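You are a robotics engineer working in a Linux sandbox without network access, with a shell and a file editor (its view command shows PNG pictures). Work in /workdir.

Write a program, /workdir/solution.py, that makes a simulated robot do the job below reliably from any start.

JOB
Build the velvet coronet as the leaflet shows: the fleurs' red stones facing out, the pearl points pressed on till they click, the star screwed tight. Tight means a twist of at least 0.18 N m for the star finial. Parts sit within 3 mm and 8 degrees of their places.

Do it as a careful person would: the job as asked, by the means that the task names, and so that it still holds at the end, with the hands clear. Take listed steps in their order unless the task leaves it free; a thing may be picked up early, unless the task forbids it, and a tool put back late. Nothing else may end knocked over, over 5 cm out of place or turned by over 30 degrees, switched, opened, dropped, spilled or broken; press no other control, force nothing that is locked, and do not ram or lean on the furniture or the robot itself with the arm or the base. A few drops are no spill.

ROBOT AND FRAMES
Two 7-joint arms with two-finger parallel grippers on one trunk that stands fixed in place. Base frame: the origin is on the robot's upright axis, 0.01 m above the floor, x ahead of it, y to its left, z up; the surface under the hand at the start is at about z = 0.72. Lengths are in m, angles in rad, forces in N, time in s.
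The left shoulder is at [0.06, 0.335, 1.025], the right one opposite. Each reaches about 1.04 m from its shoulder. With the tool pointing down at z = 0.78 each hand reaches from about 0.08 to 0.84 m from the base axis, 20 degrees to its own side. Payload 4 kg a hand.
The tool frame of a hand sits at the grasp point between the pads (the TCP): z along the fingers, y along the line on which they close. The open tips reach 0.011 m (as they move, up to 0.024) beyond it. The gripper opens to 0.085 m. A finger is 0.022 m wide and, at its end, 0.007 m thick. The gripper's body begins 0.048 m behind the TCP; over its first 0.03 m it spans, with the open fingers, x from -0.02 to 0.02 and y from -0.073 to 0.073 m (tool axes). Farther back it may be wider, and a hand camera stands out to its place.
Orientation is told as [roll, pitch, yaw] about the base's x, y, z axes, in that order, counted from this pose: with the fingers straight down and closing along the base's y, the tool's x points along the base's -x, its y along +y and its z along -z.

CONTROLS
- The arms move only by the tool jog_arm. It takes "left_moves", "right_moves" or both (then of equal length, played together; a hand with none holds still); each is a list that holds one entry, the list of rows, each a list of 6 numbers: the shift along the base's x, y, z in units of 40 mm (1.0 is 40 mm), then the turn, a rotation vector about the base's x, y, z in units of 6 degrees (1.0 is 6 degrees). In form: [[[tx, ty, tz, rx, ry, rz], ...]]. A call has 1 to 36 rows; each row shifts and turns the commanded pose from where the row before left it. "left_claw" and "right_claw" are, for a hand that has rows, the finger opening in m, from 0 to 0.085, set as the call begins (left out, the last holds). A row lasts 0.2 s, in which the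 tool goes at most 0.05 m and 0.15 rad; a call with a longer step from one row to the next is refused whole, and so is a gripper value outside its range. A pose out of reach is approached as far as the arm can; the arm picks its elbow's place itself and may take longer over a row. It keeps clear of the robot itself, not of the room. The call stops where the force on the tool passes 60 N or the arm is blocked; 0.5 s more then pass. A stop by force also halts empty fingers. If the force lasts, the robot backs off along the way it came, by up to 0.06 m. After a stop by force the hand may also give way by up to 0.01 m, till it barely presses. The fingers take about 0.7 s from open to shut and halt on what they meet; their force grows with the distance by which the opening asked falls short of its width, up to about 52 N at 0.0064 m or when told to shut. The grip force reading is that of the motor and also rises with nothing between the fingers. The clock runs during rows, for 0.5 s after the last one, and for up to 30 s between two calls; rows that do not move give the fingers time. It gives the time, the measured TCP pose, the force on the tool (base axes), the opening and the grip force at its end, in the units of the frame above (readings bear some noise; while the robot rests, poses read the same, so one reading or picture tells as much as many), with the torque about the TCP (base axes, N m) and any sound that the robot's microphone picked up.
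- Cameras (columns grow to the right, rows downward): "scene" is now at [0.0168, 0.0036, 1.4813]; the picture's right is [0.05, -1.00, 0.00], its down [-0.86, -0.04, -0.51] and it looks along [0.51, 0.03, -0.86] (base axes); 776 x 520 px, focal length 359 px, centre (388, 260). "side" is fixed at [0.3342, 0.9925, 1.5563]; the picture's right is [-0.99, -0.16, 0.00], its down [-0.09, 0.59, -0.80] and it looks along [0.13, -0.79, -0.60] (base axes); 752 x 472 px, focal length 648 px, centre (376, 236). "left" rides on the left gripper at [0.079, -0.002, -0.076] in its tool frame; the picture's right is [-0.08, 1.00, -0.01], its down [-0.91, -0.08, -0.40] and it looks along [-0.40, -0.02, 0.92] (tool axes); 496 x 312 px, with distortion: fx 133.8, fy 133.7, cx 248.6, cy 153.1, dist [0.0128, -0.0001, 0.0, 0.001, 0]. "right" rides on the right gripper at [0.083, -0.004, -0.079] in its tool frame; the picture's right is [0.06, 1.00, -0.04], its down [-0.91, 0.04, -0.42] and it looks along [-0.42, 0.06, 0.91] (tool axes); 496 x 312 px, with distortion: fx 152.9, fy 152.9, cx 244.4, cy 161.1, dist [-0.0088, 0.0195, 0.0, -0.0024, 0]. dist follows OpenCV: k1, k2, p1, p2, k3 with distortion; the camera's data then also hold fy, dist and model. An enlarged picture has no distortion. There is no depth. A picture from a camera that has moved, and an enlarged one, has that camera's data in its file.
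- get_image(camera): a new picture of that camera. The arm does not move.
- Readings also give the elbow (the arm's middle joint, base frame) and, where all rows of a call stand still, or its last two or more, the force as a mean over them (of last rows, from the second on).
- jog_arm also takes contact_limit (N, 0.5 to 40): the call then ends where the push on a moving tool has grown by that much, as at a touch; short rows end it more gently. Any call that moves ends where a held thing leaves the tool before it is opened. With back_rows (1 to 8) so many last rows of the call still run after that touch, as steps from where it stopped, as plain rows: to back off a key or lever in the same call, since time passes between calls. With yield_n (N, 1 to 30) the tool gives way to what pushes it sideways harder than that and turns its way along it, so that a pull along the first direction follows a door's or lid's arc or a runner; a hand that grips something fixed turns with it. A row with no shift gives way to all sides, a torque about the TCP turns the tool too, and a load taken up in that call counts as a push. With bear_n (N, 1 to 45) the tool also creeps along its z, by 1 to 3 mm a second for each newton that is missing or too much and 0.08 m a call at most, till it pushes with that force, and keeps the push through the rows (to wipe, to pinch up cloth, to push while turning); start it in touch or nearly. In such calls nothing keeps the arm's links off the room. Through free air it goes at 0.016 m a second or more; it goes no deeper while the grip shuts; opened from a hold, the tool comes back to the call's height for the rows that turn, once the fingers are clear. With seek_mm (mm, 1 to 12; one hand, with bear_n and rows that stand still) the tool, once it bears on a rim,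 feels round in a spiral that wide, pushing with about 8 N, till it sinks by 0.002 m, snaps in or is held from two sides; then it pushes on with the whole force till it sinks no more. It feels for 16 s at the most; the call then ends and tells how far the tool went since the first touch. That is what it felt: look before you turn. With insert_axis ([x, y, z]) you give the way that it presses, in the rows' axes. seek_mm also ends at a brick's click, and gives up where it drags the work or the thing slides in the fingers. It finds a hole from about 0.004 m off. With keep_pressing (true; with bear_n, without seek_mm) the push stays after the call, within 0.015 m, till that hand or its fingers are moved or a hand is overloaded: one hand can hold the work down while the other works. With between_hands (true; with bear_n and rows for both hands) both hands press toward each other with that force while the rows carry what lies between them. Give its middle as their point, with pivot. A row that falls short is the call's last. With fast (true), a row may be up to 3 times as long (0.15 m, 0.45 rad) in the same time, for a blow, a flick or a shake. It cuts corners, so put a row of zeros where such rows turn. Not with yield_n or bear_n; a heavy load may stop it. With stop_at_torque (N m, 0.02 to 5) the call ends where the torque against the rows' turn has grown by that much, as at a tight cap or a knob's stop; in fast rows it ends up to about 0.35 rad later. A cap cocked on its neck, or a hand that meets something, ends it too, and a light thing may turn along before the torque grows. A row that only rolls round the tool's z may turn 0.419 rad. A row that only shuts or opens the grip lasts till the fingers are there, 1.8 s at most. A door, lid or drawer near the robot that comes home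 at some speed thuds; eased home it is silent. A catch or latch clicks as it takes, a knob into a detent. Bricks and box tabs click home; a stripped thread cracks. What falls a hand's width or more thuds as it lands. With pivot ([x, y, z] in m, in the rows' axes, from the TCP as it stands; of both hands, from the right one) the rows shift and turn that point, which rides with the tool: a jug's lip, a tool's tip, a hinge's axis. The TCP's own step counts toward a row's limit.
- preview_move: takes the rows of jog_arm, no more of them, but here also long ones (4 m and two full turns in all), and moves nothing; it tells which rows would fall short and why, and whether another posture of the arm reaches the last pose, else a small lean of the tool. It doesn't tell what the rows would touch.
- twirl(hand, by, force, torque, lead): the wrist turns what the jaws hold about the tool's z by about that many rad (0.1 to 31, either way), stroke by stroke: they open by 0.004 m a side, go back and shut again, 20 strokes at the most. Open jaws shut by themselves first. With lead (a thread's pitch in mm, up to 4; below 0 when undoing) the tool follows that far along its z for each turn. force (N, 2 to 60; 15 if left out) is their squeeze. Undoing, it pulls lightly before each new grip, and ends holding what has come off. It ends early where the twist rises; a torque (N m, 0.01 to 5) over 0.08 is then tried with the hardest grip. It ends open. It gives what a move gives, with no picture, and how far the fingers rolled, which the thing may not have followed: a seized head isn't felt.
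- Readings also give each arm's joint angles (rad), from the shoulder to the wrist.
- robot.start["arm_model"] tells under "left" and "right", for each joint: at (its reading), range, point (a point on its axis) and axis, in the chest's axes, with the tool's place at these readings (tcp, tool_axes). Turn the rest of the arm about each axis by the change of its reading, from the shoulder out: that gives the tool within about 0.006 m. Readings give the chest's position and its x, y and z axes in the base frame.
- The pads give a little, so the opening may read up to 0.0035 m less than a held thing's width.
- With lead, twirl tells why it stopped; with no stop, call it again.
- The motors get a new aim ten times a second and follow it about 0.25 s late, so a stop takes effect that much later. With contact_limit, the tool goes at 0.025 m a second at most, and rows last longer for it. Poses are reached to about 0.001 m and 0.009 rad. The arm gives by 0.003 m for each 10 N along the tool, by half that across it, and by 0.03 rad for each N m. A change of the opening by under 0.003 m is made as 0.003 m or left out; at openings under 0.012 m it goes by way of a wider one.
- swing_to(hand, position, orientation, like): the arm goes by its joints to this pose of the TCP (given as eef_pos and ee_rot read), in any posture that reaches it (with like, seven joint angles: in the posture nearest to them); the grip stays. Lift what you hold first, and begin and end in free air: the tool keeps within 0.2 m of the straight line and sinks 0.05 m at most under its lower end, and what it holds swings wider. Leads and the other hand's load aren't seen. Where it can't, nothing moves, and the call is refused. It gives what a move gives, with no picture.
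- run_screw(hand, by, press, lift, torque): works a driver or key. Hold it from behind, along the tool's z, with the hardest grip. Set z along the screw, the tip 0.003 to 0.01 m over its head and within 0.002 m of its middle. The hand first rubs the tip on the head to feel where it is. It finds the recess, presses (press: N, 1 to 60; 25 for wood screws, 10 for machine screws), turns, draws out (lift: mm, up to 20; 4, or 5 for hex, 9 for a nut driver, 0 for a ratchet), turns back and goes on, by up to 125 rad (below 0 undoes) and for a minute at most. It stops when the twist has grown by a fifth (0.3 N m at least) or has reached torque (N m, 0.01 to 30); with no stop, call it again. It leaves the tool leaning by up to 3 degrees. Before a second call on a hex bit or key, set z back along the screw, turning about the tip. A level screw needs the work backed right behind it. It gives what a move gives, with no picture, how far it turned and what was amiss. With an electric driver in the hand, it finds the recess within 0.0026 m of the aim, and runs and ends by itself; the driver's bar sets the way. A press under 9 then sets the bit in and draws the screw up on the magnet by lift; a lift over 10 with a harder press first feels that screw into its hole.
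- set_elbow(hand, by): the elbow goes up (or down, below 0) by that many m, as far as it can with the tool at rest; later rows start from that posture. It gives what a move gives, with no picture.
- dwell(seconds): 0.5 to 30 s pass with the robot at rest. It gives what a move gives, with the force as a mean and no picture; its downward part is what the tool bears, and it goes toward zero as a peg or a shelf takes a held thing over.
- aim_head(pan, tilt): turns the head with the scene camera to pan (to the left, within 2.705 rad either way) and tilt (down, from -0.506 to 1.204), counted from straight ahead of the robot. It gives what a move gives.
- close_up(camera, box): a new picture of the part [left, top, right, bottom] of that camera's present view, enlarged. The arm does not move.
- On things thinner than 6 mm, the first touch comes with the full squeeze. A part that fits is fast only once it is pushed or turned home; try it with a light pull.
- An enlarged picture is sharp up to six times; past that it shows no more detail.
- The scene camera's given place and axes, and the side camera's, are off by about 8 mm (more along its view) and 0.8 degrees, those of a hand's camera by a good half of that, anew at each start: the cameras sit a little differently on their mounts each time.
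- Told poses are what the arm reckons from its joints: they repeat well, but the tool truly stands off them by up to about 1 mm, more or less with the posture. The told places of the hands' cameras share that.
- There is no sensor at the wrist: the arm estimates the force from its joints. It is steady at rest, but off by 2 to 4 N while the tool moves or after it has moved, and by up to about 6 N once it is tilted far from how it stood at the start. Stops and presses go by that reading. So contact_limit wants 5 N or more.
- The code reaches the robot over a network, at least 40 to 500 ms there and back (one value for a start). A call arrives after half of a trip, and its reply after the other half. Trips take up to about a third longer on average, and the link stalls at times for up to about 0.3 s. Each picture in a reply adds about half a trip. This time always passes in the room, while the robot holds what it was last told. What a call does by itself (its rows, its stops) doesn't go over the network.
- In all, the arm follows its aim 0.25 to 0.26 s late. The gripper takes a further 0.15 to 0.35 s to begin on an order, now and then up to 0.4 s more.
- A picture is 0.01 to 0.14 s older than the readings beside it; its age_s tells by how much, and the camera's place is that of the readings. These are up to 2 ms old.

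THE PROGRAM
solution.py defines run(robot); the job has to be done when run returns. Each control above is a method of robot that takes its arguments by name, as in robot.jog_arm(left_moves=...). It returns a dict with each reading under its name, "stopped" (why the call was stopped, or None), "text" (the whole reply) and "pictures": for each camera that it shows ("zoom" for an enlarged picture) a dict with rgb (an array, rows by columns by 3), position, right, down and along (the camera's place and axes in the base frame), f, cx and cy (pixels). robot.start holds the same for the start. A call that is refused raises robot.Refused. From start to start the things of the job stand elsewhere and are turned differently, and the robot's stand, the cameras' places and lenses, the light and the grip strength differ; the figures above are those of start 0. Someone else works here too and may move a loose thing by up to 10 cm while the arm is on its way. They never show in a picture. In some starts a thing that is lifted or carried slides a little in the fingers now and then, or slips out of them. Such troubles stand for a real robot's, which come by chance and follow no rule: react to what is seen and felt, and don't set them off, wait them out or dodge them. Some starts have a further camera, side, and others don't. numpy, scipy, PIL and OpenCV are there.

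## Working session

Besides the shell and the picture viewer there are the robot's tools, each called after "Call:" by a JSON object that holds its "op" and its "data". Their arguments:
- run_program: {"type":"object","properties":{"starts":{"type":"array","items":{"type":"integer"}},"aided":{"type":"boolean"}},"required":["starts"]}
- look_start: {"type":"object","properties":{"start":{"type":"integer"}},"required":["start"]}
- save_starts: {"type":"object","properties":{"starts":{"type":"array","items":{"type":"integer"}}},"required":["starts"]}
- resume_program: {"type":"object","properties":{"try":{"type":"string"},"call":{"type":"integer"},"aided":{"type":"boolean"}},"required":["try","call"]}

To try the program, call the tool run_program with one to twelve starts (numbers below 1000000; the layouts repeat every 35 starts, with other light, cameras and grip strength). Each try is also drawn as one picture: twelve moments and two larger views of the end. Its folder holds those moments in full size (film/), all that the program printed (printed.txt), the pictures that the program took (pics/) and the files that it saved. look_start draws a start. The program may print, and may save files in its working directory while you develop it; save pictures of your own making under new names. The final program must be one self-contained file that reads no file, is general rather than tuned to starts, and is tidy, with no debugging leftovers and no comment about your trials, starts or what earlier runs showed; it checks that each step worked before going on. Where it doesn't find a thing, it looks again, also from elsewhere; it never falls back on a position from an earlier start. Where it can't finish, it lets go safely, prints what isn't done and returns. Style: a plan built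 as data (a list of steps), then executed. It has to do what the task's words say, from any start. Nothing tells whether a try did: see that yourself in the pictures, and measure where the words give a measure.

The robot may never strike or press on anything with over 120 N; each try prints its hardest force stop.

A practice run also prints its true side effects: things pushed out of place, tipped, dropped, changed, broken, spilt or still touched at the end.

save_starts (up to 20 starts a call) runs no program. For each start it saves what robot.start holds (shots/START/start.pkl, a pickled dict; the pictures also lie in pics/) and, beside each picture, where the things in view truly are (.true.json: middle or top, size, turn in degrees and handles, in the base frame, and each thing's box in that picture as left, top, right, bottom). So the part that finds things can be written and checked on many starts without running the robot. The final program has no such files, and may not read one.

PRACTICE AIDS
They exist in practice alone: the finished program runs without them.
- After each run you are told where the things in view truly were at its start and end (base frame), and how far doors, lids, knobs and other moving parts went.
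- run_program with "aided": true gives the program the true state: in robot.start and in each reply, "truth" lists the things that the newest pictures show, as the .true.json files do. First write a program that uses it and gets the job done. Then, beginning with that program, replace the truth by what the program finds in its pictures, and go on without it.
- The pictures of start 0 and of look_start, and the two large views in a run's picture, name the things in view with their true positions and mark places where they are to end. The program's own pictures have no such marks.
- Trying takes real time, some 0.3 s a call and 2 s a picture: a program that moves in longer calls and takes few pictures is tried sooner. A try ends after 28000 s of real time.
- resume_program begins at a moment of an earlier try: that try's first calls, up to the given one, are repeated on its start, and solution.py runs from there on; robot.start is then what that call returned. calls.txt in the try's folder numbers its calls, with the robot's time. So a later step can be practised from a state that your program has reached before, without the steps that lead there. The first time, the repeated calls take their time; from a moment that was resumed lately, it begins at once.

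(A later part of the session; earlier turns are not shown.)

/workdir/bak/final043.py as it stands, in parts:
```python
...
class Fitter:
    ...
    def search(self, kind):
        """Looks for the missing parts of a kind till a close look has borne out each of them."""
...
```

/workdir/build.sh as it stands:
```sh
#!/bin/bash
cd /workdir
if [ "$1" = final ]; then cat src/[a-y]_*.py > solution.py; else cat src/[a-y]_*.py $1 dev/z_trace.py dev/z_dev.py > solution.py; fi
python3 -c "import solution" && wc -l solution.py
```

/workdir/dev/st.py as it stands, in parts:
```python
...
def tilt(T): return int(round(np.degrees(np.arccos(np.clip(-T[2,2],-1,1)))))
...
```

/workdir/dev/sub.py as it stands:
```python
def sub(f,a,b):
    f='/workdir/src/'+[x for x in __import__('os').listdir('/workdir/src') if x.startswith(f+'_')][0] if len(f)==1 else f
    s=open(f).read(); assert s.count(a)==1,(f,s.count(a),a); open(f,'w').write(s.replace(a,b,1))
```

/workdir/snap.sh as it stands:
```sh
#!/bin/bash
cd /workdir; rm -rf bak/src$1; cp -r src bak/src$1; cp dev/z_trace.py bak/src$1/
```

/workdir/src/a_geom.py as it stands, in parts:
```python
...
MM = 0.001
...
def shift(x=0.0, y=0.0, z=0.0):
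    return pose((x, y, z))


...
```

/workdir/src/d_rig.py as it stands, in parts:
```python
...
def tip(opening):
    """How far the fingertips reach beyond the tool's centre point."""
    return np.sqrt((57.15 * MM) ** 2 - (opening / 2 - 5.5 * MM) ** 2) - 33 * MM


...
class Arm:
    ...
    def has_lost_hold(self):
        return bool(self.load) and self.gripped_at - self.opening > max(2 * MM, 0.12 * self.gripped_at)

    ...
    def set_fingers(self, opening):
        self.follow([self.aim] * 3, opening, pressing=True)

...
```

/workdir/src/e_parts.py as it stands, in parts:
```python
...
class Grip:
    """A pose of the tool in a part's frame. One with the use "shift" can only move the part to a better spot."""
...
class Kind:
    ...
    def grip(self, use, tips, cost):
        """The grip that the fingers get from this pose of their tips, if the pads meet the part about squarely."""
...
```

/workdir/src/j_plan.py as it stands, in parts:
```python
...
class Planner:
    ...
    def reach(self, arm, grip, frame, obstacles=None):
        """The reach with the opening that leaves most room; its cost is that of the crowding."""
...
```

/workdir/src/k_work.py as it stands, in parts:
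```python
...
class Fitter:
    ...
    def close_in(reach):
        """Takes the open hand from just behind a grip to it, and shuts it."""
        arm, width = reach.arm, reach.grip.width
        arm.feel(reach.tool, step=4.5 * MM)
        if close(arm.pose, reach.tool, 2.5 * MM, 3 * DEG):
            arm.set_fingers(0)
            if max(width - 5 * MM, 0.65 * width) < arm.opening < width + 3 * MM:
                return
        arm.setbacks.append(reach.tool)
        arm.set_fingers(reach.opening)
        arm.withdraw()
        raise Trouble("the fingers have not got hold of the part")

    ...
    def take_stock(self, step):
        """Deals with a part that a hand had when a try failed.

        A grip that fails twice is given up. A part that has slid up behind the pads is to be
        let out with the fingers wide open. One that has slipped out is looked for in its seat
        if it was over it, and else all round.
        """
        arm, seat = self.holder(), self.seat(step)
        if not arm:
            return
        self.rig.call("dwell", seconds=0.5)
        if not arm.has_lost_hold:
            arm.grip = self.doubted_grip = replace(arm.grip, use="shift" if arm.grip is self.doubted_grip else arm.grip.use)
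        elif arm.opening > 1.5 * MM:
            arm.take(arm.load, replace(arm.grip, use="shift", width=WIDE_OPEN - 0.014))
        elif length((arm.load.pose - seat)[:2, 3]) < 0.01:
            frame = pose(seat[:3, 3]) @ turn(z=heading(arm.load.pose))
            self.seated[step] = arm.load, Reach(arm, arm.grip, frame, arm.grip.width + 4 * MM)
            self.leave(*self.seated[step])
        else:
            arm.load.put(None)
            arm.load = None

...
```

View /workdir/view/a.png

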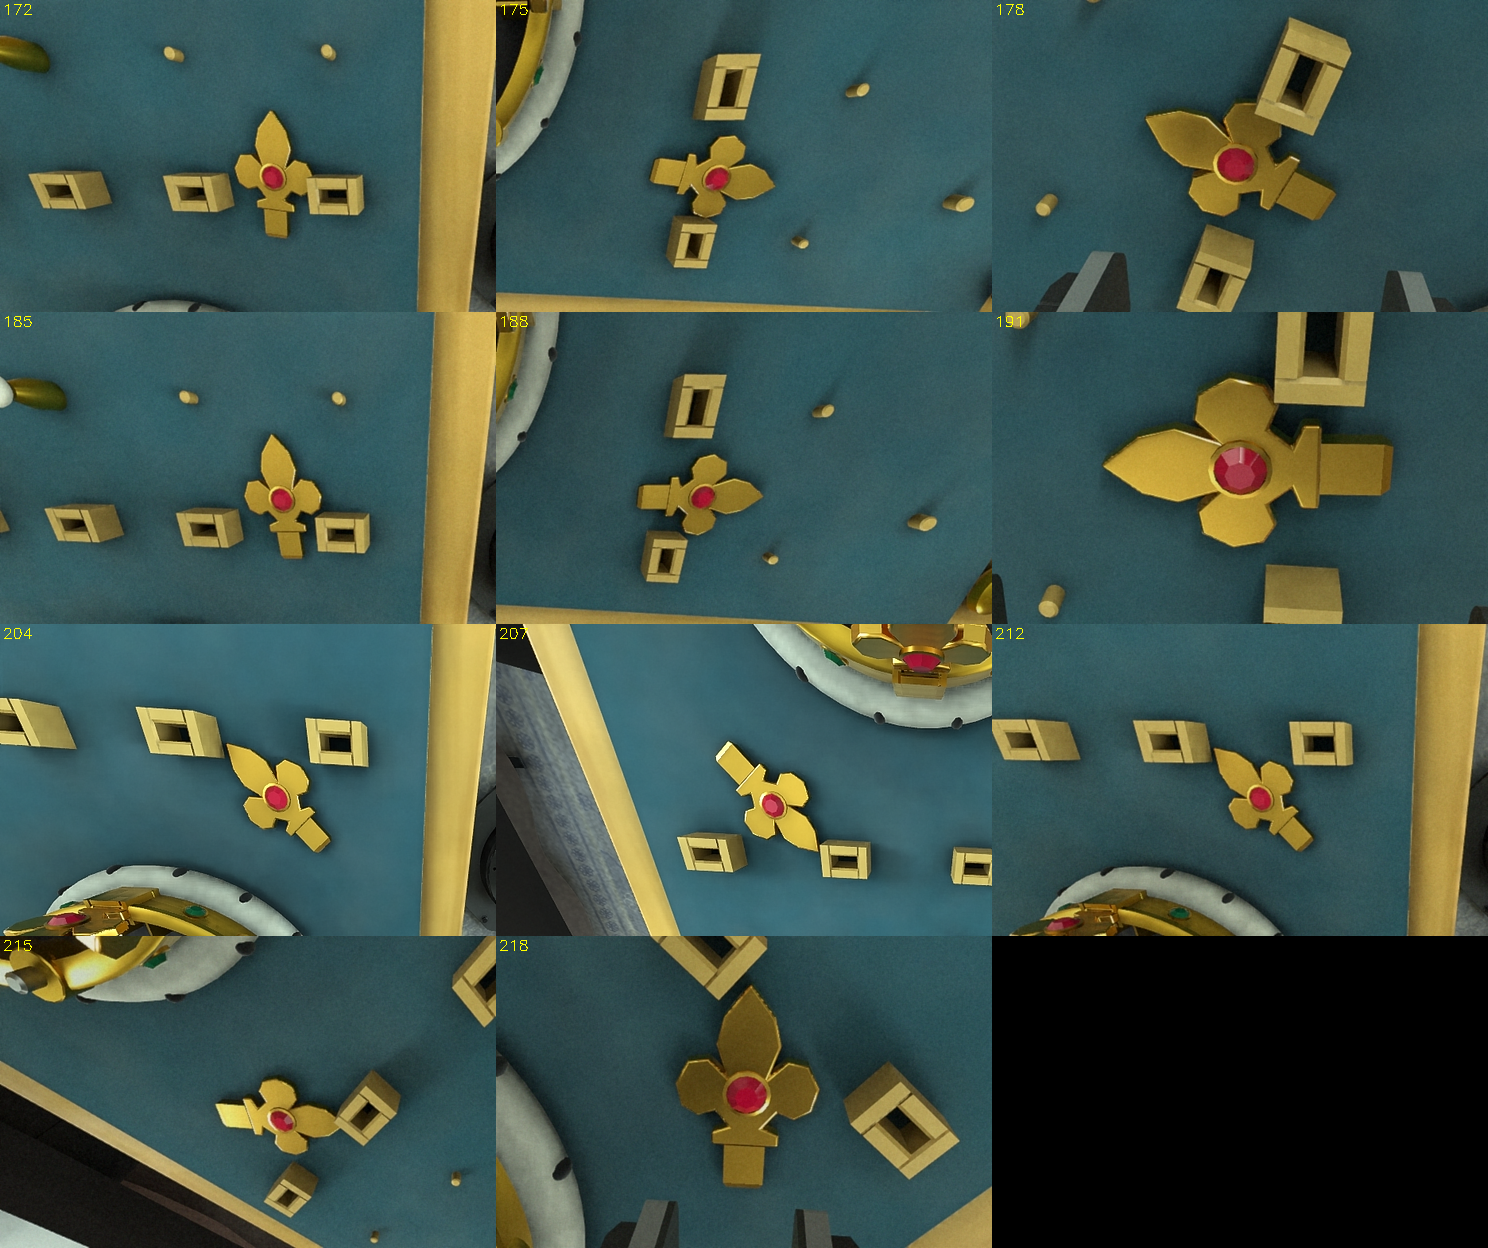

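```bash
cd /workdir && cat > solution.py <<'E'
def run(robot):
    print(robot.start["text"][:1500])
E
sed -n 1,95p src/d_rig.py; cat src/j_plan.py
```

```text
# ---------------------------------------------------------------- the robot

ROW = np.array([0.04] * 3 + [6 * DEG] * 3)
UPPER_ARM, FOREARM, WRIST = 0.4208, 0.3143, 0.3095
MOST_ROLL = 2.85
GIVE, MOST_GIVE = 0.7 * MM, 0.034
WIDE_OPEN = 0.085
BACK_OFF = 0.04


def shoulder(hand):
    return np.array([0.06, 0.33 * SIDE[hand], 1.025])


def tip(opening):
    """How far the fingertips reach beyond the tool's centre point."""
    return np.sqrt((57.15 * MM) ** 2 - (opening / 2 - 5.5 * MM) ** 2) - 33 * MM


@lru_cache(maxsize=256)
def hand_boxes(wide, narrow):
    """Boxes in the tool's frame that hold the hand at any opening between these two."""
    inner, outer, end = narrow / 2 / MM, wide / 2 / MM, tip(narrow) / MM
    finger = [(11, inner, outer + 7.5, end - 37.5, end), (7.5, inner, outer + 16, end - 12, end - 4),
              (7.5, inner, outer + 20, end - 24, end - 12), (12, inner, outer + 25, end - 38, end - 24)]
    finger += [(20, inner + 5 - 0.4 * inner * i, min(outer + 33 + 10 * i, 74), end - 50 - 12 * i, end - 38 - 12 * i)
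               for i in range(3)]
    body = [(-20, 20, min(outer + 64, 74), -80, -48), (-39, 39, 39, -125, -78), (-47, 47, 47, -350, -125),
            (-65, -37, 20, -125, -85), (60, 104, 24, -125, -72), (35, 78, 48, -170, -125)]
    boxes = [((-x, side * near, back), (x, side * far, front)) for x, near, far, back, front in finger for side in (-1, 1)]
    boxes += [((low, -y, back), (high, y, front)) for low, high, y, back, front in body]
    return np.sort(boxes, axis=1) * MM


class Posture:
    """About how an arm stands, with its elbow up, at some tool poses.

    stretch is the distance from the shoulder to the wrist. swing, bend and roll
    are the wrist's three joints; twist is swing and roll together. Where the
    wrist is nearly straight or bent upward, only the twist is sure.
    """

    def __init__(self, hand, tools):
        side, way = SIDE[hand], tools[..., :3, 3] - WRIST * tools[..., :3, 2] - shoulder(hand)
        self.stretch, ahead = length(way), unit(way)
        hinge = unit(np.cross(ahead, (0, 0, 1)))
        cosine = np.clip((self.stretch ** 2 + FOREARM ** 2 - UPPER_ARM ** 2) / (2 * self.stretch * FOREARM), -1, 1)
        forearm = cosine[..., None] * ahead + np.sqrt(1 - cosine ** 2)[..., None] * np.cross(ahead, hinge)
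        wrist = np.stack([np.cross(hinge, forearm), hinge, forearm], -2) @ tools[..., :3, :3]
        self.bend = np.arccos(np.clip(wrist[..., 2, 2], -1, 1))
        self.swing = side * np.arctan2(-wrist[..., 1, 2], -wrist[..., 0, 2])
        self.sure = (self.bend > 0.3) & (abs(self.swing) < 1.9)
        twist = side * np.arctan2(wrist[..., 1, 0] - wrist[..., 0, 1], wrist[..., 0, 0] + wrist[..., 1, 1])
        self.roll = np.where(self.sure, -side * np.arctan2(wrist[..., 2, 1], wrist[..., 2, 0]), twist)
        self.twist = self.roll + self.swing * self.sure


def rows_of(poses):
    return np.array([difference(start, goal) for start, goal in zip(poses, poses[1:])]) / ROW


class Arm:
    def __init__(self, rig, hand):
        self.rig, self.hand = rig, hand
        self.offset = np.zeros(3)
        self.aim = self.pose
        self.load, self.grip, self.gripped_at = None, None, 0
        self.setbacks = []

    def reading(self, name):
        return np.array(self.rig.readings[f"{self.hand}_{name}"], float)

    @property
    def pose(self):
        rotation = Rotation.from_euler("xyz", self.reading("ee_rot")).as_matrix()
        return pose(self.reading("eef_pos") + self.offset, rotation) @ DOWN

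    @property
    def opening(self):
        return float(self.reading("opening"))

    @property
    def roll(self):
        return self.reading("joint angles")[6]

    @property
    def other(self):
        return self.rig.arms[OTHER[self.hand]]

    @property
    def camera(self):
        return self.rig.cameras[self.hand]



# ---------------------------------------------------------------- choosing hands and grips

DETOUR = {"fit": 0, "pass": 3, "shift": 10}


@dataclass
class Reach:
    """A way for an arm to hold a part that is at the pose frame, and how wide the fingers open there."""
    arm: Arm = None
    grip: Grip = None
    frame: np.ndarray = None
    opening: float = 0
    cost: float = np.inf

    def __bool__(self):
        return bool(self.cost < np.inf)

    @property
    def tool(self):
        return self.frame @ self.grip.frame

    def plus(self, cost):
        return replace(self, cost=self.cost + cost)


def swept_boxes(width, margin):
    """The room that a hand needs to come at something so wide and shut on it."""
    return hand_boxes(width + 2 * margin, width) - [(0, 0, BACK_OFF), (0, 0, 0)]


def crowding(room):
    return np.interp(room / MM, (-1.5, 0, 1, 3, 7), (14, 5, 2, 0.6, 0), left=np.inf)


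def cheapest(bounds, offer, best=Reach()):
    """The cheapest of the reaches that offer gives for the indices of an array of lower bounds on their costs."""
    for index in np.argsort(bounds, axis=None):
        if bounds.flat[index] >= best.cost - 0.3:
            break
        best = min(best, offer(*np.unravel_index(index, bounds.shape)), key=lambda reach: reach.cost)
    return best


def strains(arm, frames, grips):
    """The arm's strain for each of a part's poses and each grip."""
    return strain(arm.hand, np.array(frames)[:, None] @ np.array([grip.frame for grip in grips]))


class Planner:
    """Weighs the ways of getting one part to a seat, which it enters from a height above."""

    def __init__(self, rig, bench, part, seat, height):
        self.arms, self.bench, self.kind = list(rig.arms.values()), bench, part.kind
        self.seats = np.array([seat @ twin for twin in part.kind.twins])
        self.hovers = shift(z=height) @ self.seats
        self.obstacles = bench.obstacles(part)
        self.fitting = [grip for grip in part.kind.grips if grip.use == "fit"]
        self.costs = {}

    def reach(self, arm, grip, frame, obstacles=None):
        """The reach with the opening that leaves most room; its cost is that of the crowding."""
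        tool = frame @ grip.frame
        if (self.bench.headroom(hand_boxes(grip.width, grip.width), tool) < 0.2 * MM
                or strain(arm.hand, tool @ shift(z=-BACK_OFF)) == np.inf):
            return Reach()
        points = near(swept_boxes(grip.width, 7 * MM), tool, self.obstacles if obstacles is None else obstacles, 7 * MM)
        offers = []
        for margin in (7 * MM, 4 * MM, 2 * MM):
            boxes = swept_boxes(grip.width, margin)
            room = min(gap(boxes, points, 7 * MM), self.bench.headroom(boxes, tool) + 2 * MM, margin)
            offers.append(Reach(arm, grip, frame, grip.width + 2 * margin, crowding(room) + arm.wariness(tool)))
            if room > 0.6 * margin:
                break
        return min(offers, key=lambda reach: reach.cost)

    def seat_strains(self, arm, grips):
        return np.maximum(strains(arm, self.seats, grips), strains(arm, self.hovers, grips))

    def seating(self, arm, grip):
        """The best way to seat the part with this grip."""
        bounds = self.seat_strains(arm, [grip])[:, 0] + (0 if grip.use == "fit" else np.inf)
        return cheapest(bounds, lambda twin: self.reach(arm, grip, self.seats[twin]).plus(bounds[twin]))

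    def pressing(self, nearer):
        """The best way to set shut fingers on the seated part: as upright as can be, or they slide off."""
        grips = [Grip("fit", shift(z=self.kind.half) @ DOWN @ turn(y=pitch * DEG) @ shift(z=-tip(0)), 0, abs(pitch) / 6)
                 for pitch in range(-12, 13, 6)]
        return min((self.seating(arm, grip).plus(grip.cost + (arm is not nearer)) for arm in self.arms for grip in grips),
                   key=lambda reach: reach.cost)

    def handing(self, arm, grip):
        """The best way for the other hand to take the part, in the air, from this grip."""
        if grip.use != "pass":
            return Reach()
        spots = apply(self.bench.board.pose, list(itertools.product((-0.2, 0.15, 0.22), (-0.07, 0), (0.09, 0.14))))
        facing = turn(z=-np.arctan2(grip.frame[1, 2], grip.frame[0, 2]))
        frames = np.array([pose(spot) @ turn(z=(yaw - 90 * SIDE[arm.hand]) * DEG) @ turn(y=lean * DEG) @ facing
                           for spot in spots for yaw in range(-45, 46, 15) for lean in (25, 35, 45, 55)])
        boxes, hand = hand_boxes(grip.width + 0.016, grip.width), hand_cloud(int(grip.width / MM))
        own = strains(arm, frames, [grip])[:, 0] + 10 * (frames[:, 2, 3] - spots[0, 2])
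        for index in np.flatnonzero(own < np.inf):
            own[index] += crowding(self.bench.clearance(boxes, frames[index] @ grip.frame, self.obstacles) - 0.015)
        later = self.seat_strains(arm.other, self.fitting).min(0)
        meeting = 0.5 * (own[:, None] + strains(arm.other, frames, self.fitting)) - 1
        meeting += [taking.cost for taking in self.fitting]

        def offer(frame, taking):
            obstacles = np.c_[self.obstacles, cloud_of(apply(frames[frame] @ grip.frame, hand))]
            reach = self.reach(arm.other, self.fitting[taking], frames[frame], obstacles)
            return reach and reach.plus(meeting[frame, taking] + self.onward(arm.other, reach.grip))

        few = meeting <= np.sort(meeting, axis=0)[5]
        return cheapest(np.where(few, meeting + later, np.inf), offer)

    def onward(self, arm, grip):
        """About what it costs to get the part from this grip into its seat."""
        held = inverse(grip.frame)[:3]
        axes = held[:, 2 if self.kind.folds > 1 else slice(1, 3)]
        key = (arm, grip.use, *np.rint(5 * axes).flat, *np.rint(held[:, 3] / (4 * MM)) * (grip.use == "fit"))
        if key not in self.costs:
            self.costs[key] = min(self.seating(arm, grip).cost, DETOUR["pass"] + self.handing(arm, grip).cost)
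        return min(self.costs[key], DETOUR["shift"])

    def picking_bounds(self, frames):
        """The cost of picking before crowding, and the least that can follow: by arm, pose and grip."""
        grips = self.kind.grips
        own = np.array([strains(arm, frames, grips) for arm in self.arms]) + [grip.cost for grip in grips]
        seating = np.array([self.seat_strains(arm, grips).min(0, keepdims=True) for arm in self.arms])
        detours = np.array([DETOUR[grip.use] for grip in grips])
        return own, np.where(detours, detours, np.minimum(seating, DETOUR["shift"]))

    def picking(self, frame):
        """The best way to pick the part up from this pose by one of its holds, counting all that must follow."""
        own, later = self.picking_bounds([frame])

        def offer(*index):
            arm, grip = self.arms[index[0]], self.kind.grips[index[2]]
            reach = self.reach(arm, grip, frame)
            return reach and reach.plus(own[index] + self.onward(arm, grip))

        return cheapest(own + later, offer)

    def fetching(self, frame):
        """The best way to pick the part up, if need be with a grip that only gets it out of a tight spot."""
        best = self.picking(frame)
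        if best.cost < DETOUR["shift"] + 1 or self.kind.bulky:
            return best
        foot = shift(*frame[:2, 3], apply(frame, self.kind.corners)[:, 2].min())
        leans = [shift(aside * MM, 0, height * MM) @ DOWN @ turn(x=roll * DEG) @ turn(y=pitch * DEG)
                 @ shift(x=11 * MM * np.sign(pitch))
                 for aside, height, roll, pitch in itertools.product(
                     range(-15, 16, 3), (1, 3, 7), (0, -12, 12), range(-50, 51, 10))]
        tips = np.concatenate([foot @ turn(z=yaw * DEG) @ leans for yaw in range(0, 360, 10)])
        bounds = DETOUR["shift"] + np.array([strain(arm.hand, tips @ shift(z=-tip(0.02))) for arm in self.arms])

        def offer(arm, index):
            grip = self.kind.grip("shift", inverse(frame) @ tips[index], 0)
            return self.reach(self.arms[arm], grip, frame).plus(bounds[arm, index] + grip.cost) if grip else Reach()

        return cheapest(bounds + 1, offer, best)

    def free_spots(self):
        """Places on the felt with room round them, the roomiest first."""
        grid = itertools.product(np.arange(-0.27, 0.271, 0.01), np.arange(-0.1, 0.101, 0.01), (0,))
        spots = apply(self.bench.board.pose, list(grid))
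        room = cKDTree(self.obstacles[:2].T).query(spots[:, :2])[0]
        chosen = []
        while not chosen or room.max() > self.kind.radius + 6 * MM:
            chosen.append(spots[room.argmax()])
            room[length(spots - chosen[-1]) < 0.05] = 0
        return chosen

    def laying(self, arm, grip, rests):
        """The best way to set the part down from this grip in one of these rests, so that it is easy to take afresh."""
        fingers = hand_boxes(grip.width, grip.width)[:, BOX_CORNERS, range(3)]
        rests = [shift(z=MM - min(apply(rest @ grip.frame, fingers)[..., 2].min(), 0)) @ rest for rest in rests]
        frames = [pose(spot) @ turn(z=yaw * DEG) @ rest for spot in self.free_spots() for yaw in range(0, 360, 45)
                  for rest in rests]
        drops = np.array([apply(frame, self.kind.corners)[:, 2].min() for frame in frames]) - self.bench.board.position[2]
        own = strains(arm, frames, [grip])[:, 0] + drops / MM
        bounds = own + np.add(*self.picking_bounds(frames)).min((0, 2))

        def offer(index):
            reach = self.reach(arm, grip, frames[index])
            return reach and reach.plus(own[index] + min(self.picking(frames[index]).cost, 30))

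        return cheapest(np.minimum(bounds + 2, own + 30), offer)
```

Call:
{"op": "resume_program", "data": {"try": "043_start124", "call": 193}}

```text
start 124: the program ran to its end; ended at 369 s after 0 calls; force stops 1, the hardest at 60 N; side effects: coronet fleur is still touched; picture: runs/044_start124/film.png
truly, at the start (base frame, m): coronet band middle [0.458, -0.071, 0.822], turned -89.0 degrees; velvet dome middle [0.382, 0.143, 0.784], turned -89.0 degrees; silver arch middle [0.493, 0.145, 0.789], turned -89.0 degrees; gold arch middle [0.59, 0.201, 0.787], turned 177.0 degrees; gold fleur middle [0.365, -0.191, 0.777], turned 76.0 degrees; gold fleur middle [0.426, -0.219, 0.778], turned 91.0 degrees; gold fleur middle [0.494, -0.217, 0.778], turned 91.0 degrees; gold fleur middle [0.563, -0.216, 0.778], turned 91.0 degrees; gold collar middle [0.342, -0.395, 0.749], turned -36.0 degrees; blue orb middle [0.425, -0.387, 0.76], turned -151.0 degrees; pearl point middle [0.484, -0.407, 0.745], turned -89.0 degrees; pearl point middle [0.528, -0.41, 0.745], turned 150.0 degrees; pearl point middle [0.495, -0.276, 0.764], turned -89.0 degrees; pearl point middle [0.564, -0.275, 0.764], turned -89.0 degrees; star finial middle [0.588, -0.407, 0.744], turned 53.0 degrees; coronet leaflet middle [0.742, -0.182, 0.871], turned -93.0 degrees
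truly, at the end (base frame, m): coronet band middle [0.456, -0.062, 0.822], turned -89.0 degrees; velvet dome middle [0.382, 0.155, 0.784], turned -90.0 degrees; silver arch middle [0.493, 0.158, 0.789], turned -90.0 degrees; gold arch middle [0.591, 0.205, 0.787], turned 173.0 degrees; gold fleur middle [0.386, -0.189, 0.751], turned -149.0 degrees; gold fleur middle [0.529, -0.061, 0.803], turned 1.0 degrees; gold fleur middle [0.457, -0.135, 0.803], turned -89.0 degrees; gold fleur middle [0.455, 0.012, 0.803], turned 91.0 degrees; gold collar middle [0.341, -0.391, 0.746], turned -40.0 degrees; blue orb middle [0.424, -0.426, 0.752], turned 152.0 degrees; pearl point middle [0.484, -0.407, 0.745], turned -89.0 degrees; pearl point middle [0.528, -0.41, 0.745], turned 150.0 degrees; pearl point middle [0.491, -0.265, 0.764], turned -90.0 degrees; pearl point middle [0.56, -0.265, 0.764], turned -90.0 degrees; star finial middle [0.588, -0.407, 0.744], turned 53.0 degrees; coronet board middle [0.456, -0.059, 0.75], turned -90.0 degrees
clock: 368.8
left_eef_pos: [0.3935, -0.2222, 0.7742]
left_ee_rot: [0.002, -0.005, 0.0]
left_force: [-2.3, -0.3, 4.2]
left_mean force: [-1.03, -0.37, 2.9]
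left_ft_torque: [-0.14, -0.31, 0.14]
left_opening: 0.0392
left_grip_force: 0.0
left_joint angles: [0.707, 1.234, -0.927, 0.976, 0.911, 1.283, 1.67]
left_elbow: [0.3661, 0.0791, 1.1681]
right_eef_pos: [0.3593, -0.5493, 1.0794]
right_ee_rot: [0.002, -0.004, 0.527]
right_force: [-0.1, -0.6, 0.7]
right_mean force: [0.63, -0.64, 0.19]
right_ft_torque: [0.11, -0.06, 0.01]
right_opening: 0.0853
right_grip_force: 0.0
right_joint angles: [-0.496, 0.143, 0.169, 1.597, -0.03, 1.405, -1.946]
right_elbow: [0.111, -0.364, 1.441]
left joints allow a turn about the tool's z of: [1.396, -5.585]
chest position: [-0.0, -0.0, 1.0249]
chest axes: [[1.0, 0.0, 0.0001], [0.0, 1.0, -0.0001], [-0.0001, 0.0001, 1.0]]
head pan, tilt: [-0.405, 0.901]
stops so far: 1, the hardest at 60 N
stopped in row 2 (left hand): the force on the tool passed its limit at 60 N (the readings are from after the stop); the commanded pose is now the measured one
```

```bash
cd /workdir && ./build.sh final && cmp solution.py bak/final043.py; python3 - <<'E'
import glob,re,collections
R=collections.defaultdict(lambda:[0,0])
for f in sorted(glob.glob('runs/0[234]*/trace.txt')):
    if int(f[5:8])<24: continue
    L=open(f).read().split('\n'); step=''
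    for i,l in enumerate(L):
        if 'STEP' in l: step=l.split('the ')[1].split(' at')[0].split(' clock')[0]
        m=re.search(r'close_in \w+ (\w+) tilt(\d+) w(\d+) open(\d+) cost (\S+)',l)
        if m and m[5]!='inf':
            nx=[x for x in L[i+1:i+6] if '!' not in x][:2]
            bad='gripped' not in nx[0] or (len(nx)>1 and 'TROUBLE' in nx[1])
            R[step,m[1],int(m[3])//10*10][bad]+=1
            if int(m[3])>=36 and bad: print(f[5:18],step,l[l.find('close'):],'|',[x[:60] for x in L[i+1:i+3]])
for k in sorted(R): print(k,R[k])
E
sed -n 1,179p src/e_parts.py
```

```text
2435 solution.py
028_start79/t pearl point close_in left shift tilt41 w36 open50 cost 29.0 | ['[531] TROUBLE the fingers have not got hold of the part', '[531] STEP the pearl point at 315 degrees clock 870.90']
('collar', 'fit', 30) [61, 4]
('dome', 'fit', 10) [74, 4]
('fleur', 'fit', 0) [335, 9]
('fleur', 'fit', 10) [15, 0]
('fleur', 'pass', 10) [12, 2]
('fleur', 'shift', 30) [4, 0]
('gold arch', 'fit', 0) [6, 0]
('gold arch', 'fit', 10) [67, 3]
('gold arch', 'fit', 30) [12, 2]
('gold arch', 'pass', 0) [5, 0]
('gold arch', 'pass', 10) [5, 0]
('gold arch', 'pass', 20) [2, 0]
('gold arch', 'shift', 20) [1, 0]
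('gold arch', 'shift', 30) [2, 0]
('gold arch', 'shift', 40) [1, 0]
('orb', 'fit', 30) [60, 1]
('pearl point', 'fit', 10) [312, 10]
('pearl point', 'pass', 10) [247, 12]
('pearl point', 'shift', 10) [12, 2]
('pearl point', 'shift', 30) [28, 2]
('silver arch', 'fit', 10) [68, 1]
('star', 'fit', 0) [58, 0]
('star', 'pass', 10) [28, 0]
('star', 'pass', 20) [25, 0]
('star', 'shift', 10) [0, 2]
('star', 'shift', 20) [3, 0]
('star', 'shift', 30) [26, 1]
('star', 'shift', 40) [3, 0]


# ---------------------------------------------------------------- the kinds of parts and how to hold them

ROUND = 24
FROM_TOP = DOWN
FROM_SIDE = turn(y=np.pi / 2)
FROM_FACE = turn(z=np.pi / 2) @ FROM_SIDE


@dataclass
class Hold:
    """A family of grips at a point of a part, in mm and degrees.

    One with the use "fit" can put the part in its place, and one with "pass"
    leaves room for the other hand to take it. The tool may reach so far past the
    point, be pitched about the line on which it closes, and be set aside.
    """
    use: str
    point: tuple
    approach: np.ndarray
    pasts: tuple
    pitch: int = 45
    asides: tuple = (0,)


@dataclass(eq=False)
class Grip:
    """A pose of the tool in a part's frame. One with the use "shift" can only move the part to a better spot."""
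    use: str
    frame: np.ndarray
    width: float
    cost: float


def surface(model, step):
    """Points about a step apart on the surfaces of a model."""
    points = []
    for solid in model:
        for a, b, c in solid.points[ConvexHull(solid.points).simplices]:
            u, v = np.meshgrid(*(np.linspace(0, 1, int(1.5 * length(corner - a) / step) + 2) for corner in (b, c)))
            points.append(a + np.c_[u[u + v <= 1], v[u + v <= 1]] @ [b - a, c - a])
    points = np.concatenate([solid.points for solid in model] + points)
    return points[np.unique(np.rint(points / step), axis=0, return_index=True)[1]]


class Kind:
    """A kind of thing, in metres at its true size, with its frame halfway up its axis.

    It looks the same folds times in a turn about that axis. rests are the turns
    (in degrees about x and y) in which it is mostly found and can be set down,
    falls the other ones in which it can lie or lean.
    """

    def __init__(self, name, model, size, folds=1, rests=((0, 0),), falls=(), holds=(), reversible=False,
                 centred=True, grain=2.5):
        heights = np.concatenate([solid.points[:, 2] for solid in model])
        self.half = heights.max() / 2 * size * MM if centred else 0
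        self.to_frame = shift(z=-self.half) @ scaled(size * MM)
        self.name, self.size, self.folds, self.reversible, self.grain = name, size, folds, reversible, grain * MM
        self.model = placed(self.to_frame, model)
        self.corners = np.concatenate([solid.points for solid in self.model])
        self.radius = length(self.corners).max()
        self.bulky = self.radius > 0.04
        self.twins = [turn(z=2 * np.pi * i / folds) for i in range(folds)]
        self.steady = [self.resting(turn(x * DEG, y * DEG)) @ twin
                       for x, y in rests for twin in self.twins[:1 if folds == ROUND else 2]]
        self.rests, self.falls = self.lying(rests), self.lying(falls)
        self.grips = [grip for hold in holds for grip in self.grips_of(hold) if grip]
        self.outlines = {}

    @cached_property
    def cloud(self):
        return surface(self.model, self.grain)

    @cached_property
    def skin(self):
        return surface(self.model, self.grain / 2)

    def resting(self, frame):
        """The pose, turned like this one, in which the part touches a level floor."""
        rest = pose(rotation=frame[:3, :3])
        return shift(z=-apply(rest, self.corners)[:, 2].min()) @ rest

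    def lying(self, turns):
        """Poses on a level floor, with every yaw that makes a difference."""
        poses = []
        for x, y in turns:
            rest = self.resting(turn(x * DEG, y * DEG))
            corners = apply(rest, self.corners)
            upright = x == y == 0
            span = 2 * np.pi / (self.folds if upright else 1)
            count = 1 if upright and self.folds == ROUND else int(span * length(corners[:, :2]).max() / (4 * MM)) + 1
            poses += [turn(z=span * i / count) @ rest for i in range(count)]
        return poses

    def grip(self, use, tips, cost):
        """The grip that the fingers get from this pose of their tips, if the pads meet the part about squarely."""
        x, y, z = apply(inverse(tips), self.skin).T / MM
        inset = np.minimum(11 - abs(x), -z)
        between = (inset > -1.5) & (abs(y) < 45) & (z > -37)
        low, high = y[between].min(initial=45), y[between].max(initial=-45)
        contacts = [between & (inset > 1) & (abs(y - side) < 0.5) for side in (low, high)]
        if not all(contact.any() for contact in contacts) or high - low > 66:
            return None
        one, other = (np.c_[x[contact], z[contact]] for contact in contacts)
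        skew = length(one[:, None] - other).min() / (high - low + 5)
        cost += 3 * ramp(skew, 0.1, 0.35) + 5 * ramp(min(inset[contact].max() for contact in contacts), 4.5, 1)
        width = round(high - low, 1) * MM
        return Grip(use, tips @ shift(y=(low + high) / 2 * MM, z=-tip(width)), width, cost) if skew < 0.35 else None

    def grips_of(self, hold):
        if hold.approach is FROM_SIDE:
            spins = [(turn(z=spin * DEG), abs(spin) / 30) for spin in (-20, -10, 0, 10, 20)]
        else:
            spins = [(twin, 0) for twin in (self.twins if self.folds > 1 else [np.eye(4), turn(z=np.pi)])]
        flips = (0,) if hold.approach is FROM_TOP and not any(hold.point[:2]) else (0, np.pi)
        for (spin, cost), pitch, past, aside, flip in itertools.product(
                spins, range(-hold.pitch, hold.pitch + 1, 15), hold.pasts, hold.asides, flips):
            tips = (spin @ pose(apply(self.to_frame, hold.point)) @ hold.approach @ turn(y=pitch * DEG)
                    @ shift(x=aside * MM, z=past * MM) @ turn(z=flip))
            yield self.grip(hold.use, tips, cost + 0.4 * hold.pasts.index(past) + 0.08 * abs(aside - hold.asides[0]))

    def outline(self, eye):
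        """A rough outline as seen from about that place."""
        key = (*np.rint(6 * unit(eye)), np.rint(2 * np.log(length(eye))))
        if key not in self.outlines:
            self.outlines[key] = outline(self.model, eye, self.radius / 10)
        return self.outlines[key]

    def nearest(self, frame, like):
        """Of the poses that look the same as frame, the one that is turned most like another."""
        if self.reversible and frame[:3, 2] @ like[:3, 2] < 0:
            frame = frame @ DOWN
        between = frame[:3, :3].T @ like[:3, :3]
        spin = np.arctan2(between[1, 0] - between[0, 1], between[0, 0] + between[1, 1])
        fold = 2 * np.pi / self.folds
        return frame @ turn(z=spin if self.folds == ROUND else fold * np.rint(spin / fold))

    def error(self, frame, goal):
        """The distance and the angle by which a pose is off a goal."""
        way = difference(frame, self.nearest(goal, frame))
        return length(way[:3]), length(way[3:])

    def standard(self, frame):
        """Of the poses that look the same, the one with z upward and, if round, x downward."""
        if self.reversible and frame[2, 2] < 0:
            frame = frame @ DOWN
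        if self.folds == ROUND:
            frame = frame @ turn(z=np.arctan2(-frame[2, 1], -frame[2, 0]))
        return frame


def catalogue(size):
    edges = (0, 4, -4, 7.5, -7.5)
    fleur = [Hold("fit", (0, 0, 48), FROM_TOP, (8, 5)), Hold("pass", (0, 0, 16.2), FROM_FACE, (3, 1.3), 15, (7,))]
    pearl = [Hold("fit", (0, 0, 26.6), FROM_TOP, (8,)), Hold("pass", (0, 0, 7), FROM_SIDE, (3.5, 2.5), 30, (5.5, 4))]
    star = [Hold("fit", (0, 0, 26), FROM_TOP, (8, 6.5, 3)), Hold("pass", (0, 0, 7.4), FROM_FACE, (4, 2.5), 30, (6,))]
    dome = [Hold("fit", (0, 0, 68), FROM_TOP, (5,))]
    collar = [Hold("fit", (0, 0, 4.8), FROM_TOP, (3.3, 2), asides=edges),
              Hold("pass", (0, 0, 4.8), FROM_SIDE, (4,), 30, (6,))]
    orb = [Hold("fit", (0, 0, 13.3), FROM_TOP, (7, 4), asides=edges),
           Hold("pass", (0, 0, 13.3), FROM_SIDE, (4,), 45, (7,))]

    def arch(name, model, rise):
        holds = [Hold("fit", (31, 0, 81.3 + rise), FROM_TOP, (7,)),
                 Hold("pass", (59.2, 0, 35), FROM_FACE, (4,), 15),
                 Hold("pass", (59.2, 0, 31), FROM_FACE @ turn(y=38 * DEG), (3,), 0, (0, 1.5, 3))]
        return Kind(name, model, size, 2, falls=((86, 0),), holds=holds)

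    kinds = [Kind("dome", dome_model(), size, ROUND, falls=((0, 25), (0, 90), (0, 150)), holds=dome, grain=4),
             arch("silver arch", silver_arch_model(), 0),
             arch("gold arch", gold_arch_model(), 5.7),
             Kind("orb", orb_model(), size, ROUND, falls=((0, 35), (0, 70), (0, 90)), holds=orb, reversible=True),
             Kind("fleur", fleur_model(), size, 1, ((0, 0), (90, 0)), ((-83, 0), (-97, 0)), fleur),
             Kind("pearl point", pearl_model(), size, ROUND, ((0, 0), (0, 88)), ((0, 65), (0, 115)), pearl),
             Kind("star", star_model(), size, 2, ((0, 0), (100, 0)), ((120, 0), (82, 0), (60, 0), (0, 72), (0, 144)), star),
             Kind("collar", collar_model(), size, ROUND, falls=((0, 32), (0, 60)), holds=collar, reversible=True)]
    return {kind.name: kind for kind in kinds}
```

```bash
cd /workdir && cat > solution.py <<'E'
import numpy as np
def run(robot):
    def show(tag, r):
        t = r.get("truth") or []
        bd = [(x["name"][-5:], *np.round(np.array(x["centre"])*1e3).tolist()) for x in t if x["name"] in ("coronet board",) or (x["name"]=="gold fleur" and x["centre"][2]<0.79)]
        print(tag, np.round(np.array(r["left_eef_pos"])*1e3,1), r["left_force"], 'w',r["left_opening"], r["left_grip_force"], r.get("heard") or "", 'STOP' if r["stopped"] else '', *bd)
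        return r
    def go(x, y, z, n=1, **k):
        return show((x, y, z, k), robot.jog_arm(left_moves=[[[x/40/n, y/40/n, z/40/n, 0, 0, 0]]*n], **k))
    show("start", robot.start)
    robot.get_image(camera="left")
    for w in (0.062,0.058,0.053):
        go(0,0,0,3,left_claw=w)
    show('pic',robot.get_image(camera="left"))
    go(0,0,20,3)
    show('pic',robot.get_image(camera="left"))
E
```

```text
(no output)
```

Call:
{"op": "resume_program", "data": {"try": "043_start124", "call": 192, "aided": true}}

```text
start 124: the program crashed; ended at 372 s after 5 calls; force stops 0; side effects: coronet fleur is still touched; picture: runs/045_start124/film.png
truly, at the start (base frame, m): coronet band middle [0.458, -0.071, 0.822], turned -89.0 degrees; velvet dome middle [0.382, 0.143, 0.784], turned -89.0 degrees; silver arch middle [0.493, 0.145, 0.789], turned -89.0 degrees; gold arch middle [0.59, 0.201, 0.787], turned 177.0 degrees; gold fleur middle [0.365, -0.191, 0.777], turned 76.0 degrees; gold fleur middle [0.426, -0.219, 0.778], turned 91.0 degrees; gold fleur middle [0.494, -0.217, 0.778], turned 91.0 degrees; gold fleur middle [0.563, -0.216, 0.778], turned 91.0 degrees; gold collar middle [0.342, -0.395, 0.749], turned -36.0 degrees; blue orb middle [0.425, -0.387, 0.76], turned -151.0 degrees; pearl point middle [0.484, -0.407, 0.745], turned -89.0 degrees; pearl point middle [0.528, -0.41, 0.745], turned 150.0 degrees; pearl point middle [0.495, -0.276, 0.764], turned -89.0 degrees; pearl point middle [0.564, -0.275, 0.764], turned -89.0 degrees; star finial middle [0.588, -0.407, 0.744], turned 53.0 degrees; coronet leaflet middle [0.742, -0.182, 0.871], turned -93.0 degrees
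truly, at the end (base frame, m): coronet band middle [0.456, -0.062, 0.822], turned -89.0 degrees; velvet dome middle [0.382, 0.155, 0.784], turned -90.0 degrees; silver arch middle [0.493, 0.158, 0.789], turned -90.0 degrees; gold arch middle [0.591, 0.205, 0.787], turned 173.0 degrees; gold fleur middle [0.384, -0.222, 0.751], turned -81.0 degrees; gold fleur middle [0.529, -0.061, 0.803], turned 1.0 degrees; gold fleur middle [0.457, -0.135, 0.803], turned -89.0 degrees; gold fleur middle [0.455, 0.012, 0.803], turned 91.0 degrees; gold collar middle [0.341, -0.391, 0.746], turned -40.0 degrees; blue orb middle [0.424, -0.426, 0.752], turned 152.0 degrees; pearl point middle [0.484, -0.407, 0.745], turned -89.0 degrees; pearl point middle [0.528, -0.41, 0.745], turned 150.0 degrees; pearl point middle [0.491, -0.265, 0.764], turned -90.0 degrees; pearl point middle [0.56, -0.265, 0.764], turned -90.0 degrees; star finial middle [0.588, -0.407, 0.744], turned 53.0 degrees; coronet board middle [0.456, -0.059, 0.75], turned -90.0 degrees
start [ 393.2 -221.7  767.9] [-1.1, -0.5, 1.5] w 0.0745 0.0   ('fleur', 384.0, -222.0, 751.0) ('board', 456.0, -59.0, 750.0)
(0, 0, 0, {'left_claw': 0.062}) [ 393.  -221.8  768. ] [-1.0, -0.4, 1.5] w 0.0624 0.0   ('fleur', 384.0, -222.0, 751.0) ('board', 456.0, -59.0, 750.0)
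(0, 0, 0, {'left_claw': 0.058}) [ 393.  -221.9  768.3] [-1.0, -0.4, 1.8] w 0.0599 19.8   ('fleur', 384.0, -221.0, 751.0) ('board', 456.0, -59.0, 750.0)
(0, 0, 0, {'left_claw': 0.053}) [ 392.8 -221.8  768.6] [-1.0, -0.4, 2.0] w 0.0597 42.2   ('fleur', 384.0, -222.0, 751.0) ('board', 456.0, -59.0, 750.0)
Traceback (most recent call last):
  File "solution.py", line 14, in run
    show('pic',robot.get_image(camera="left"))
    ~~~~^^^^^^^^^^^^^^^^^^^^^^^^^^^^^^^^^^^^^^
  File "solution.py", line 6, in show
    print(tag, np.round(np.array(r["left_eef_pos"])*1e3,1), r["left_force"], 'w',r["left_opening"], r["left_grip_force"], r.get("heard") or "", 'STOP' if r["stopped"] else '', *bd)
                                 ~^^^^^^^^^^^^^^^^
KeyError: 'left_eef_pos'
```

```bash
cd /workdir && cp solution.py dev/x_wide.py && ./build.sh final; ls runs/045_start124/pics | tail
```

```text
2435 solution.py
225_left.json
225_left.png
230_left.json
230_left.png
```

```bash
cd /workdir && python3 - <<'E'
s=open('dev/x_wide.py').read()
s=s[:s.index('    robot.get_image')]+'''    w = robot.start["left_opening"] - 0.014
    r = go(0,0,0,3,left_claw=round(w-0.007,4))
    go(0,0,0,3,left_claw=0)
    go(0,0,30,4)
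'''
open('dev/x_wide.py','w').write(s); open('solution.py','w').write(s)
E
```

```text
(no output)
```

Call:
{"op": "resume_program", "data": {"try": "043_start124", "call": 192, "aided": true}}

```text
start 124: the program ran to its end; ended at 372 s after 3 calls; force stops 0; side effects: none; picture: runs/046_start124/film.png
truly, at the start (base frame, m): coronet band middle [0.458, -0.071, 0.822], turned -89.0 degrees; velvet dome middle [0.382, 0.143, 0.784], turned -89.0 degrees; silver arch middle [0.493, 0.145, 0.789], turned -89.0 degrees; gold arch middle [0.59, 0.201, 0.787], turned 177.0 degrees; gold fleur middle [0.365, -0.191, 0.777], turned 76.0 degrees; gold fleur middle [0.426, -0.219, 0.778], turned 91.0 degrees; gold fleur middle [0.494, -0.217, 0.778], turned 91.0 degrees; gold fleur middle [0.563, -0.216, 0.778], turned 91.0 degrees; gold collar middle [0.342, -0.395, 0.749], turned -36.0 degrees; blue orb middle [0.425, -0.387, 0.76], turned -151.0 degrees; pearl point middle [0.484, -0.407, 0.745], turned -89.0 degrees; pearl point middle [0.528, -0.41, 0.745], turned 150.0 degrees; pearl point middle [0.495, -0.276, 0.764], turned -89.0 degrees; pearl point middle [0.564, -0.275, 0.764], turned -89.0 degrees; star finial middle [0.588, -0.407, 0.744], turned 53.0 degrees; coronet leaflet middle [0.742, -0.182, 0.871], turned -93.0 degrees
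truly, at the end (base frame, m): coronet band middle [0.456, -0.062, 0.822], turned -89.0 degrees; velvet dome middle [0.382, 0.155, 0.784], turned -90.0 degrees; silver arch middle [0.493, 0.158, 0.789], turned -90.0 degrees; gold arch middle [0.591, 0.205, 0.787], turned 173.0 degrees; gold fleur middle [0.389, -0.211, 0.751], turned 10.0 degrees; gold fleur middle [0.529, -0.061, 0.803], turned 1.0 degrees; gold fleur middle [0.457, -0.135, 0.803], turned -89.0 degrees; gold fleur middle [0.455, 0.012, 0.803], turned 91.0 degrees; gold collar middle [0.341, -0.391, 0.746], turned -39.0 degrees; blue orb middle [0.424, -0.426, 0.752], turned 152.0 degrees; pearl point middle [0.484, -0.407, 0.745], turned -89.0 degrees; pearl point middle [0.528, -0.41, 0.745], turned 150.0 degrees; pearl point middle [0.491, -0.265, 0.764], turned -90.0 degrees; pearl point middle [0.56, -0.265, 0.764], turned -90.0 degrees; star finial middle [0.588, -0.407, 0.744], turned 53.0 degrees; coronet board middle [0.456, -0.059, 0.75], turned -90.0 degrees
start [ 393.2 -221.7  767.9] [-1.1, -0.5, 1.5] w 0.0745 0.0   ('fleur', 384.0, -222.0, 751.0) ('board', 456.0, -59.0, 750.0)
(0, 0, 0, {'left_claw': 0.0535}) [ 393.1 -222.   768.7] [-1.3, -0.3, 1.8] w 0.0599 46.1   ('fleur', 384.0, -222.0, 751.0) ('board', 456.0, -59.0, 750.0)
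(0, 0, 0, {'left_claw': 0}) [ 393.8 -221.8  776.8] [-1.4, -0.2, 3.5] w 0.0 27.5  STOP ('fleur', 389.0, -212.0, 751.0) ('board', 456.0, -59.0, 750.0)
(0, 0, 30, {}) [ 393.8 -221.3  806.2] [-1.8, 0.0, -0.1] w 0.0 65.6   ('fleur', 389.0, -211.0, 751.0) ('board', 456.0, -59.0, 750.0)
```

Call:
{"op": "resume_program", "data": {"try": "043_start124", "call": 179, "aided": true}}

```text
start 124: the program ran to its end; ended at 341 s after 3 calls; force stops 0; side effects: none; picture: runs/047_start124/film.png
truly, at the start (base frame, m): coronet band middle [0.458, -0.071, 0.822], turned -89.0 degrees; velvet dome middle [0.382, 0.143, 0.784], turned -89.0 degrees; silver arch middle [0.493, 0.145, 0.789], turned -89.0 degrees; gold arch middle [0.59, 0.201, 0.787], turned 177.0 degrees; gold fleur middle [0.365, -0.191, 0.777], turned 76.0 degrees; gold fleur middle [0.426, -0.219, 0.778], turned 91.0 degrees; gold fleur middle [0.494, -0.217, 0.778], turned 91.0 degrees; gold fleur middle [0.563, -0.216, 0.778], turned 91.0 degrees; gold collar middle [0.342, -0.395, 0.749], turned -36.0 degrees; blue orb middle [0.425, -0.387, 0.76], turned -151.0 degrees; pearl point middle [0.484, -0.407, 0.745], turned -89.0 degrees; pearl point middle [0.528, -0.41, 0.745], turned 150.0 degrees; pearl point middle [0.495, -0.276, 0.764], turned -89.0 degrees; pearl point middle [0.564, -0.275, 0.764], turned -89.0 degrees; star finial middle [0.588, -0.407, 0.744], turned 53.0 degrees; coronet leaflet middle [0.742, -0.182, 0.871], turned -93.0 degrees
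truly, at the end (base frame, m): coronet band middle [0.456, -0.06, 0.822], turned -89.0 degrees; velvet dome middle [0.382, 0.156, 0.784], turned -90.0 degrees; silver arch middle [0.492, 0.157, 0.789], turned -90.0 degrees; gold arch middle [0.591, 0.206, 0.787], turned 171.0 degrees; gold fleur middle [0.384, -0.221, 0.751], turned 36.0 degrees; gold fleur middle [0.529, -0.059, 0.803], turned 1.0 degrees; gold fleur middle [0.457, -0.133, 0.803], turned -89.0 degrees; gold fleur middle [0.455, 0.014, 0.803], turned 91.0 degrees; gold collar middle [0.341, -0.391, 0.745], turned -41.0 degrees; blue orb middle [0.418, -0.429, 0.752], turned 164.0 degrees; pearl point middle [0.484, -0.407, 0.745], turned -89.0 degrees; pearl point middle [0.528, -0.41, 0.745], turned 150.0 degrees; pearl point middle [0.492, -0.265, 0.764], turned -90.0 degrees; pearl point middle [0.561, -0.264, 0.764], turned -90.0 degrees; star finial middle [0.588, -0.407, 0.744], turned 53.0 degrees; coronet board middle [0.456, -0.059, 0.75], turned -90.0 degrees
start [ 401.1 -215.2  769.8] [-2.1, 0.0, 1.8] w 0.0599 0.0   ('fleur', 388.0, -227.0, 751.0) ('board', 458.0, -71.0, 750.0)
(0, 0, 0, {'left_claw': 0.0389}) [ 401.8 -216.   774.3] [-0.8, -0.6, 1.7] w 0.0392 0.3  STOP ('fleur', 388.0, -225.0, 751.0) ('board', 458.0, -71.0, 750.0)
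(0, 0, 0, {'left_claw': 0}) [ 399.7 -218.4  775.8] [-2.5, -4.0, 1.9] w 0.0 62.1   ('fleur', 384.0, -221.0, 751.0) ('board', 455.0, -59.0, 750.0)
(0, 0, 30, {}) [ 401.4 -215.9  804.4] [-1.2, -0.4, 0.4] w 0.0 61.4   ('fleur', 384.0, -221.0, 751.0) ('board', 456.0, -59.0, 750.0)
```

```bash
cd /workdir && ./build.sh final
```

```text
2435 solution.py
```

```bash
cd /workdir/dev && cat > e45.py <<'E'
from sub import sub
sub('e', '''    """A pose of the tool in a part's frame. One with the use "shift" can only move the part to a better spot."""
    use: str
    frame: np.ndarray
    width: float
    cost: float
''', '''    """A pose of the tool in a part's frame. One with the use "shift" can only move the part to a better spot.

    shut is the opening to ask for. A very wide grip stops short, lest the fingers
    fling the part out or, if they miss it, close on what stands beside it.
    """
    use: str
    frame: np.ndarray
    width: float
    cost: float
    shut: float = 0
''')
sub('e', '''        return Grip(use, tips @ shift(y=(low + high) / 2 * MM, z=-tip(width)), width, cost) if skew < 0.35 else None
''', '''        frame = tips @ shift(y=(low + high) / 2 * MM, z=-tip(width))
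        return Grip(use, frame, width, cost, width - 7 * MM if width > 0.042 else 0) if skew < 0.35 else None
''')
sub('k', '''            arm.set_fingers(0)
            if max(width''', '''            arm.set_fingers(reach.grip.shut)
            if max(width''')
sub('k', '''elif arm.opening > 1.5 * MM:''', '''elif arm.opening > arm.grip.shut + 1.5 * MM:''')
sub('d', '''> max(2 * MM, 0.12 * self.gripped_at)''', '''> np.clip(0.12 * self.gripped_at, 2 * MM, 4.5 * MM)''')
E
python3 e45.py && cd .. && ./snap.sh 048 && ./build.sh
```

```text
2546 solution.py
```

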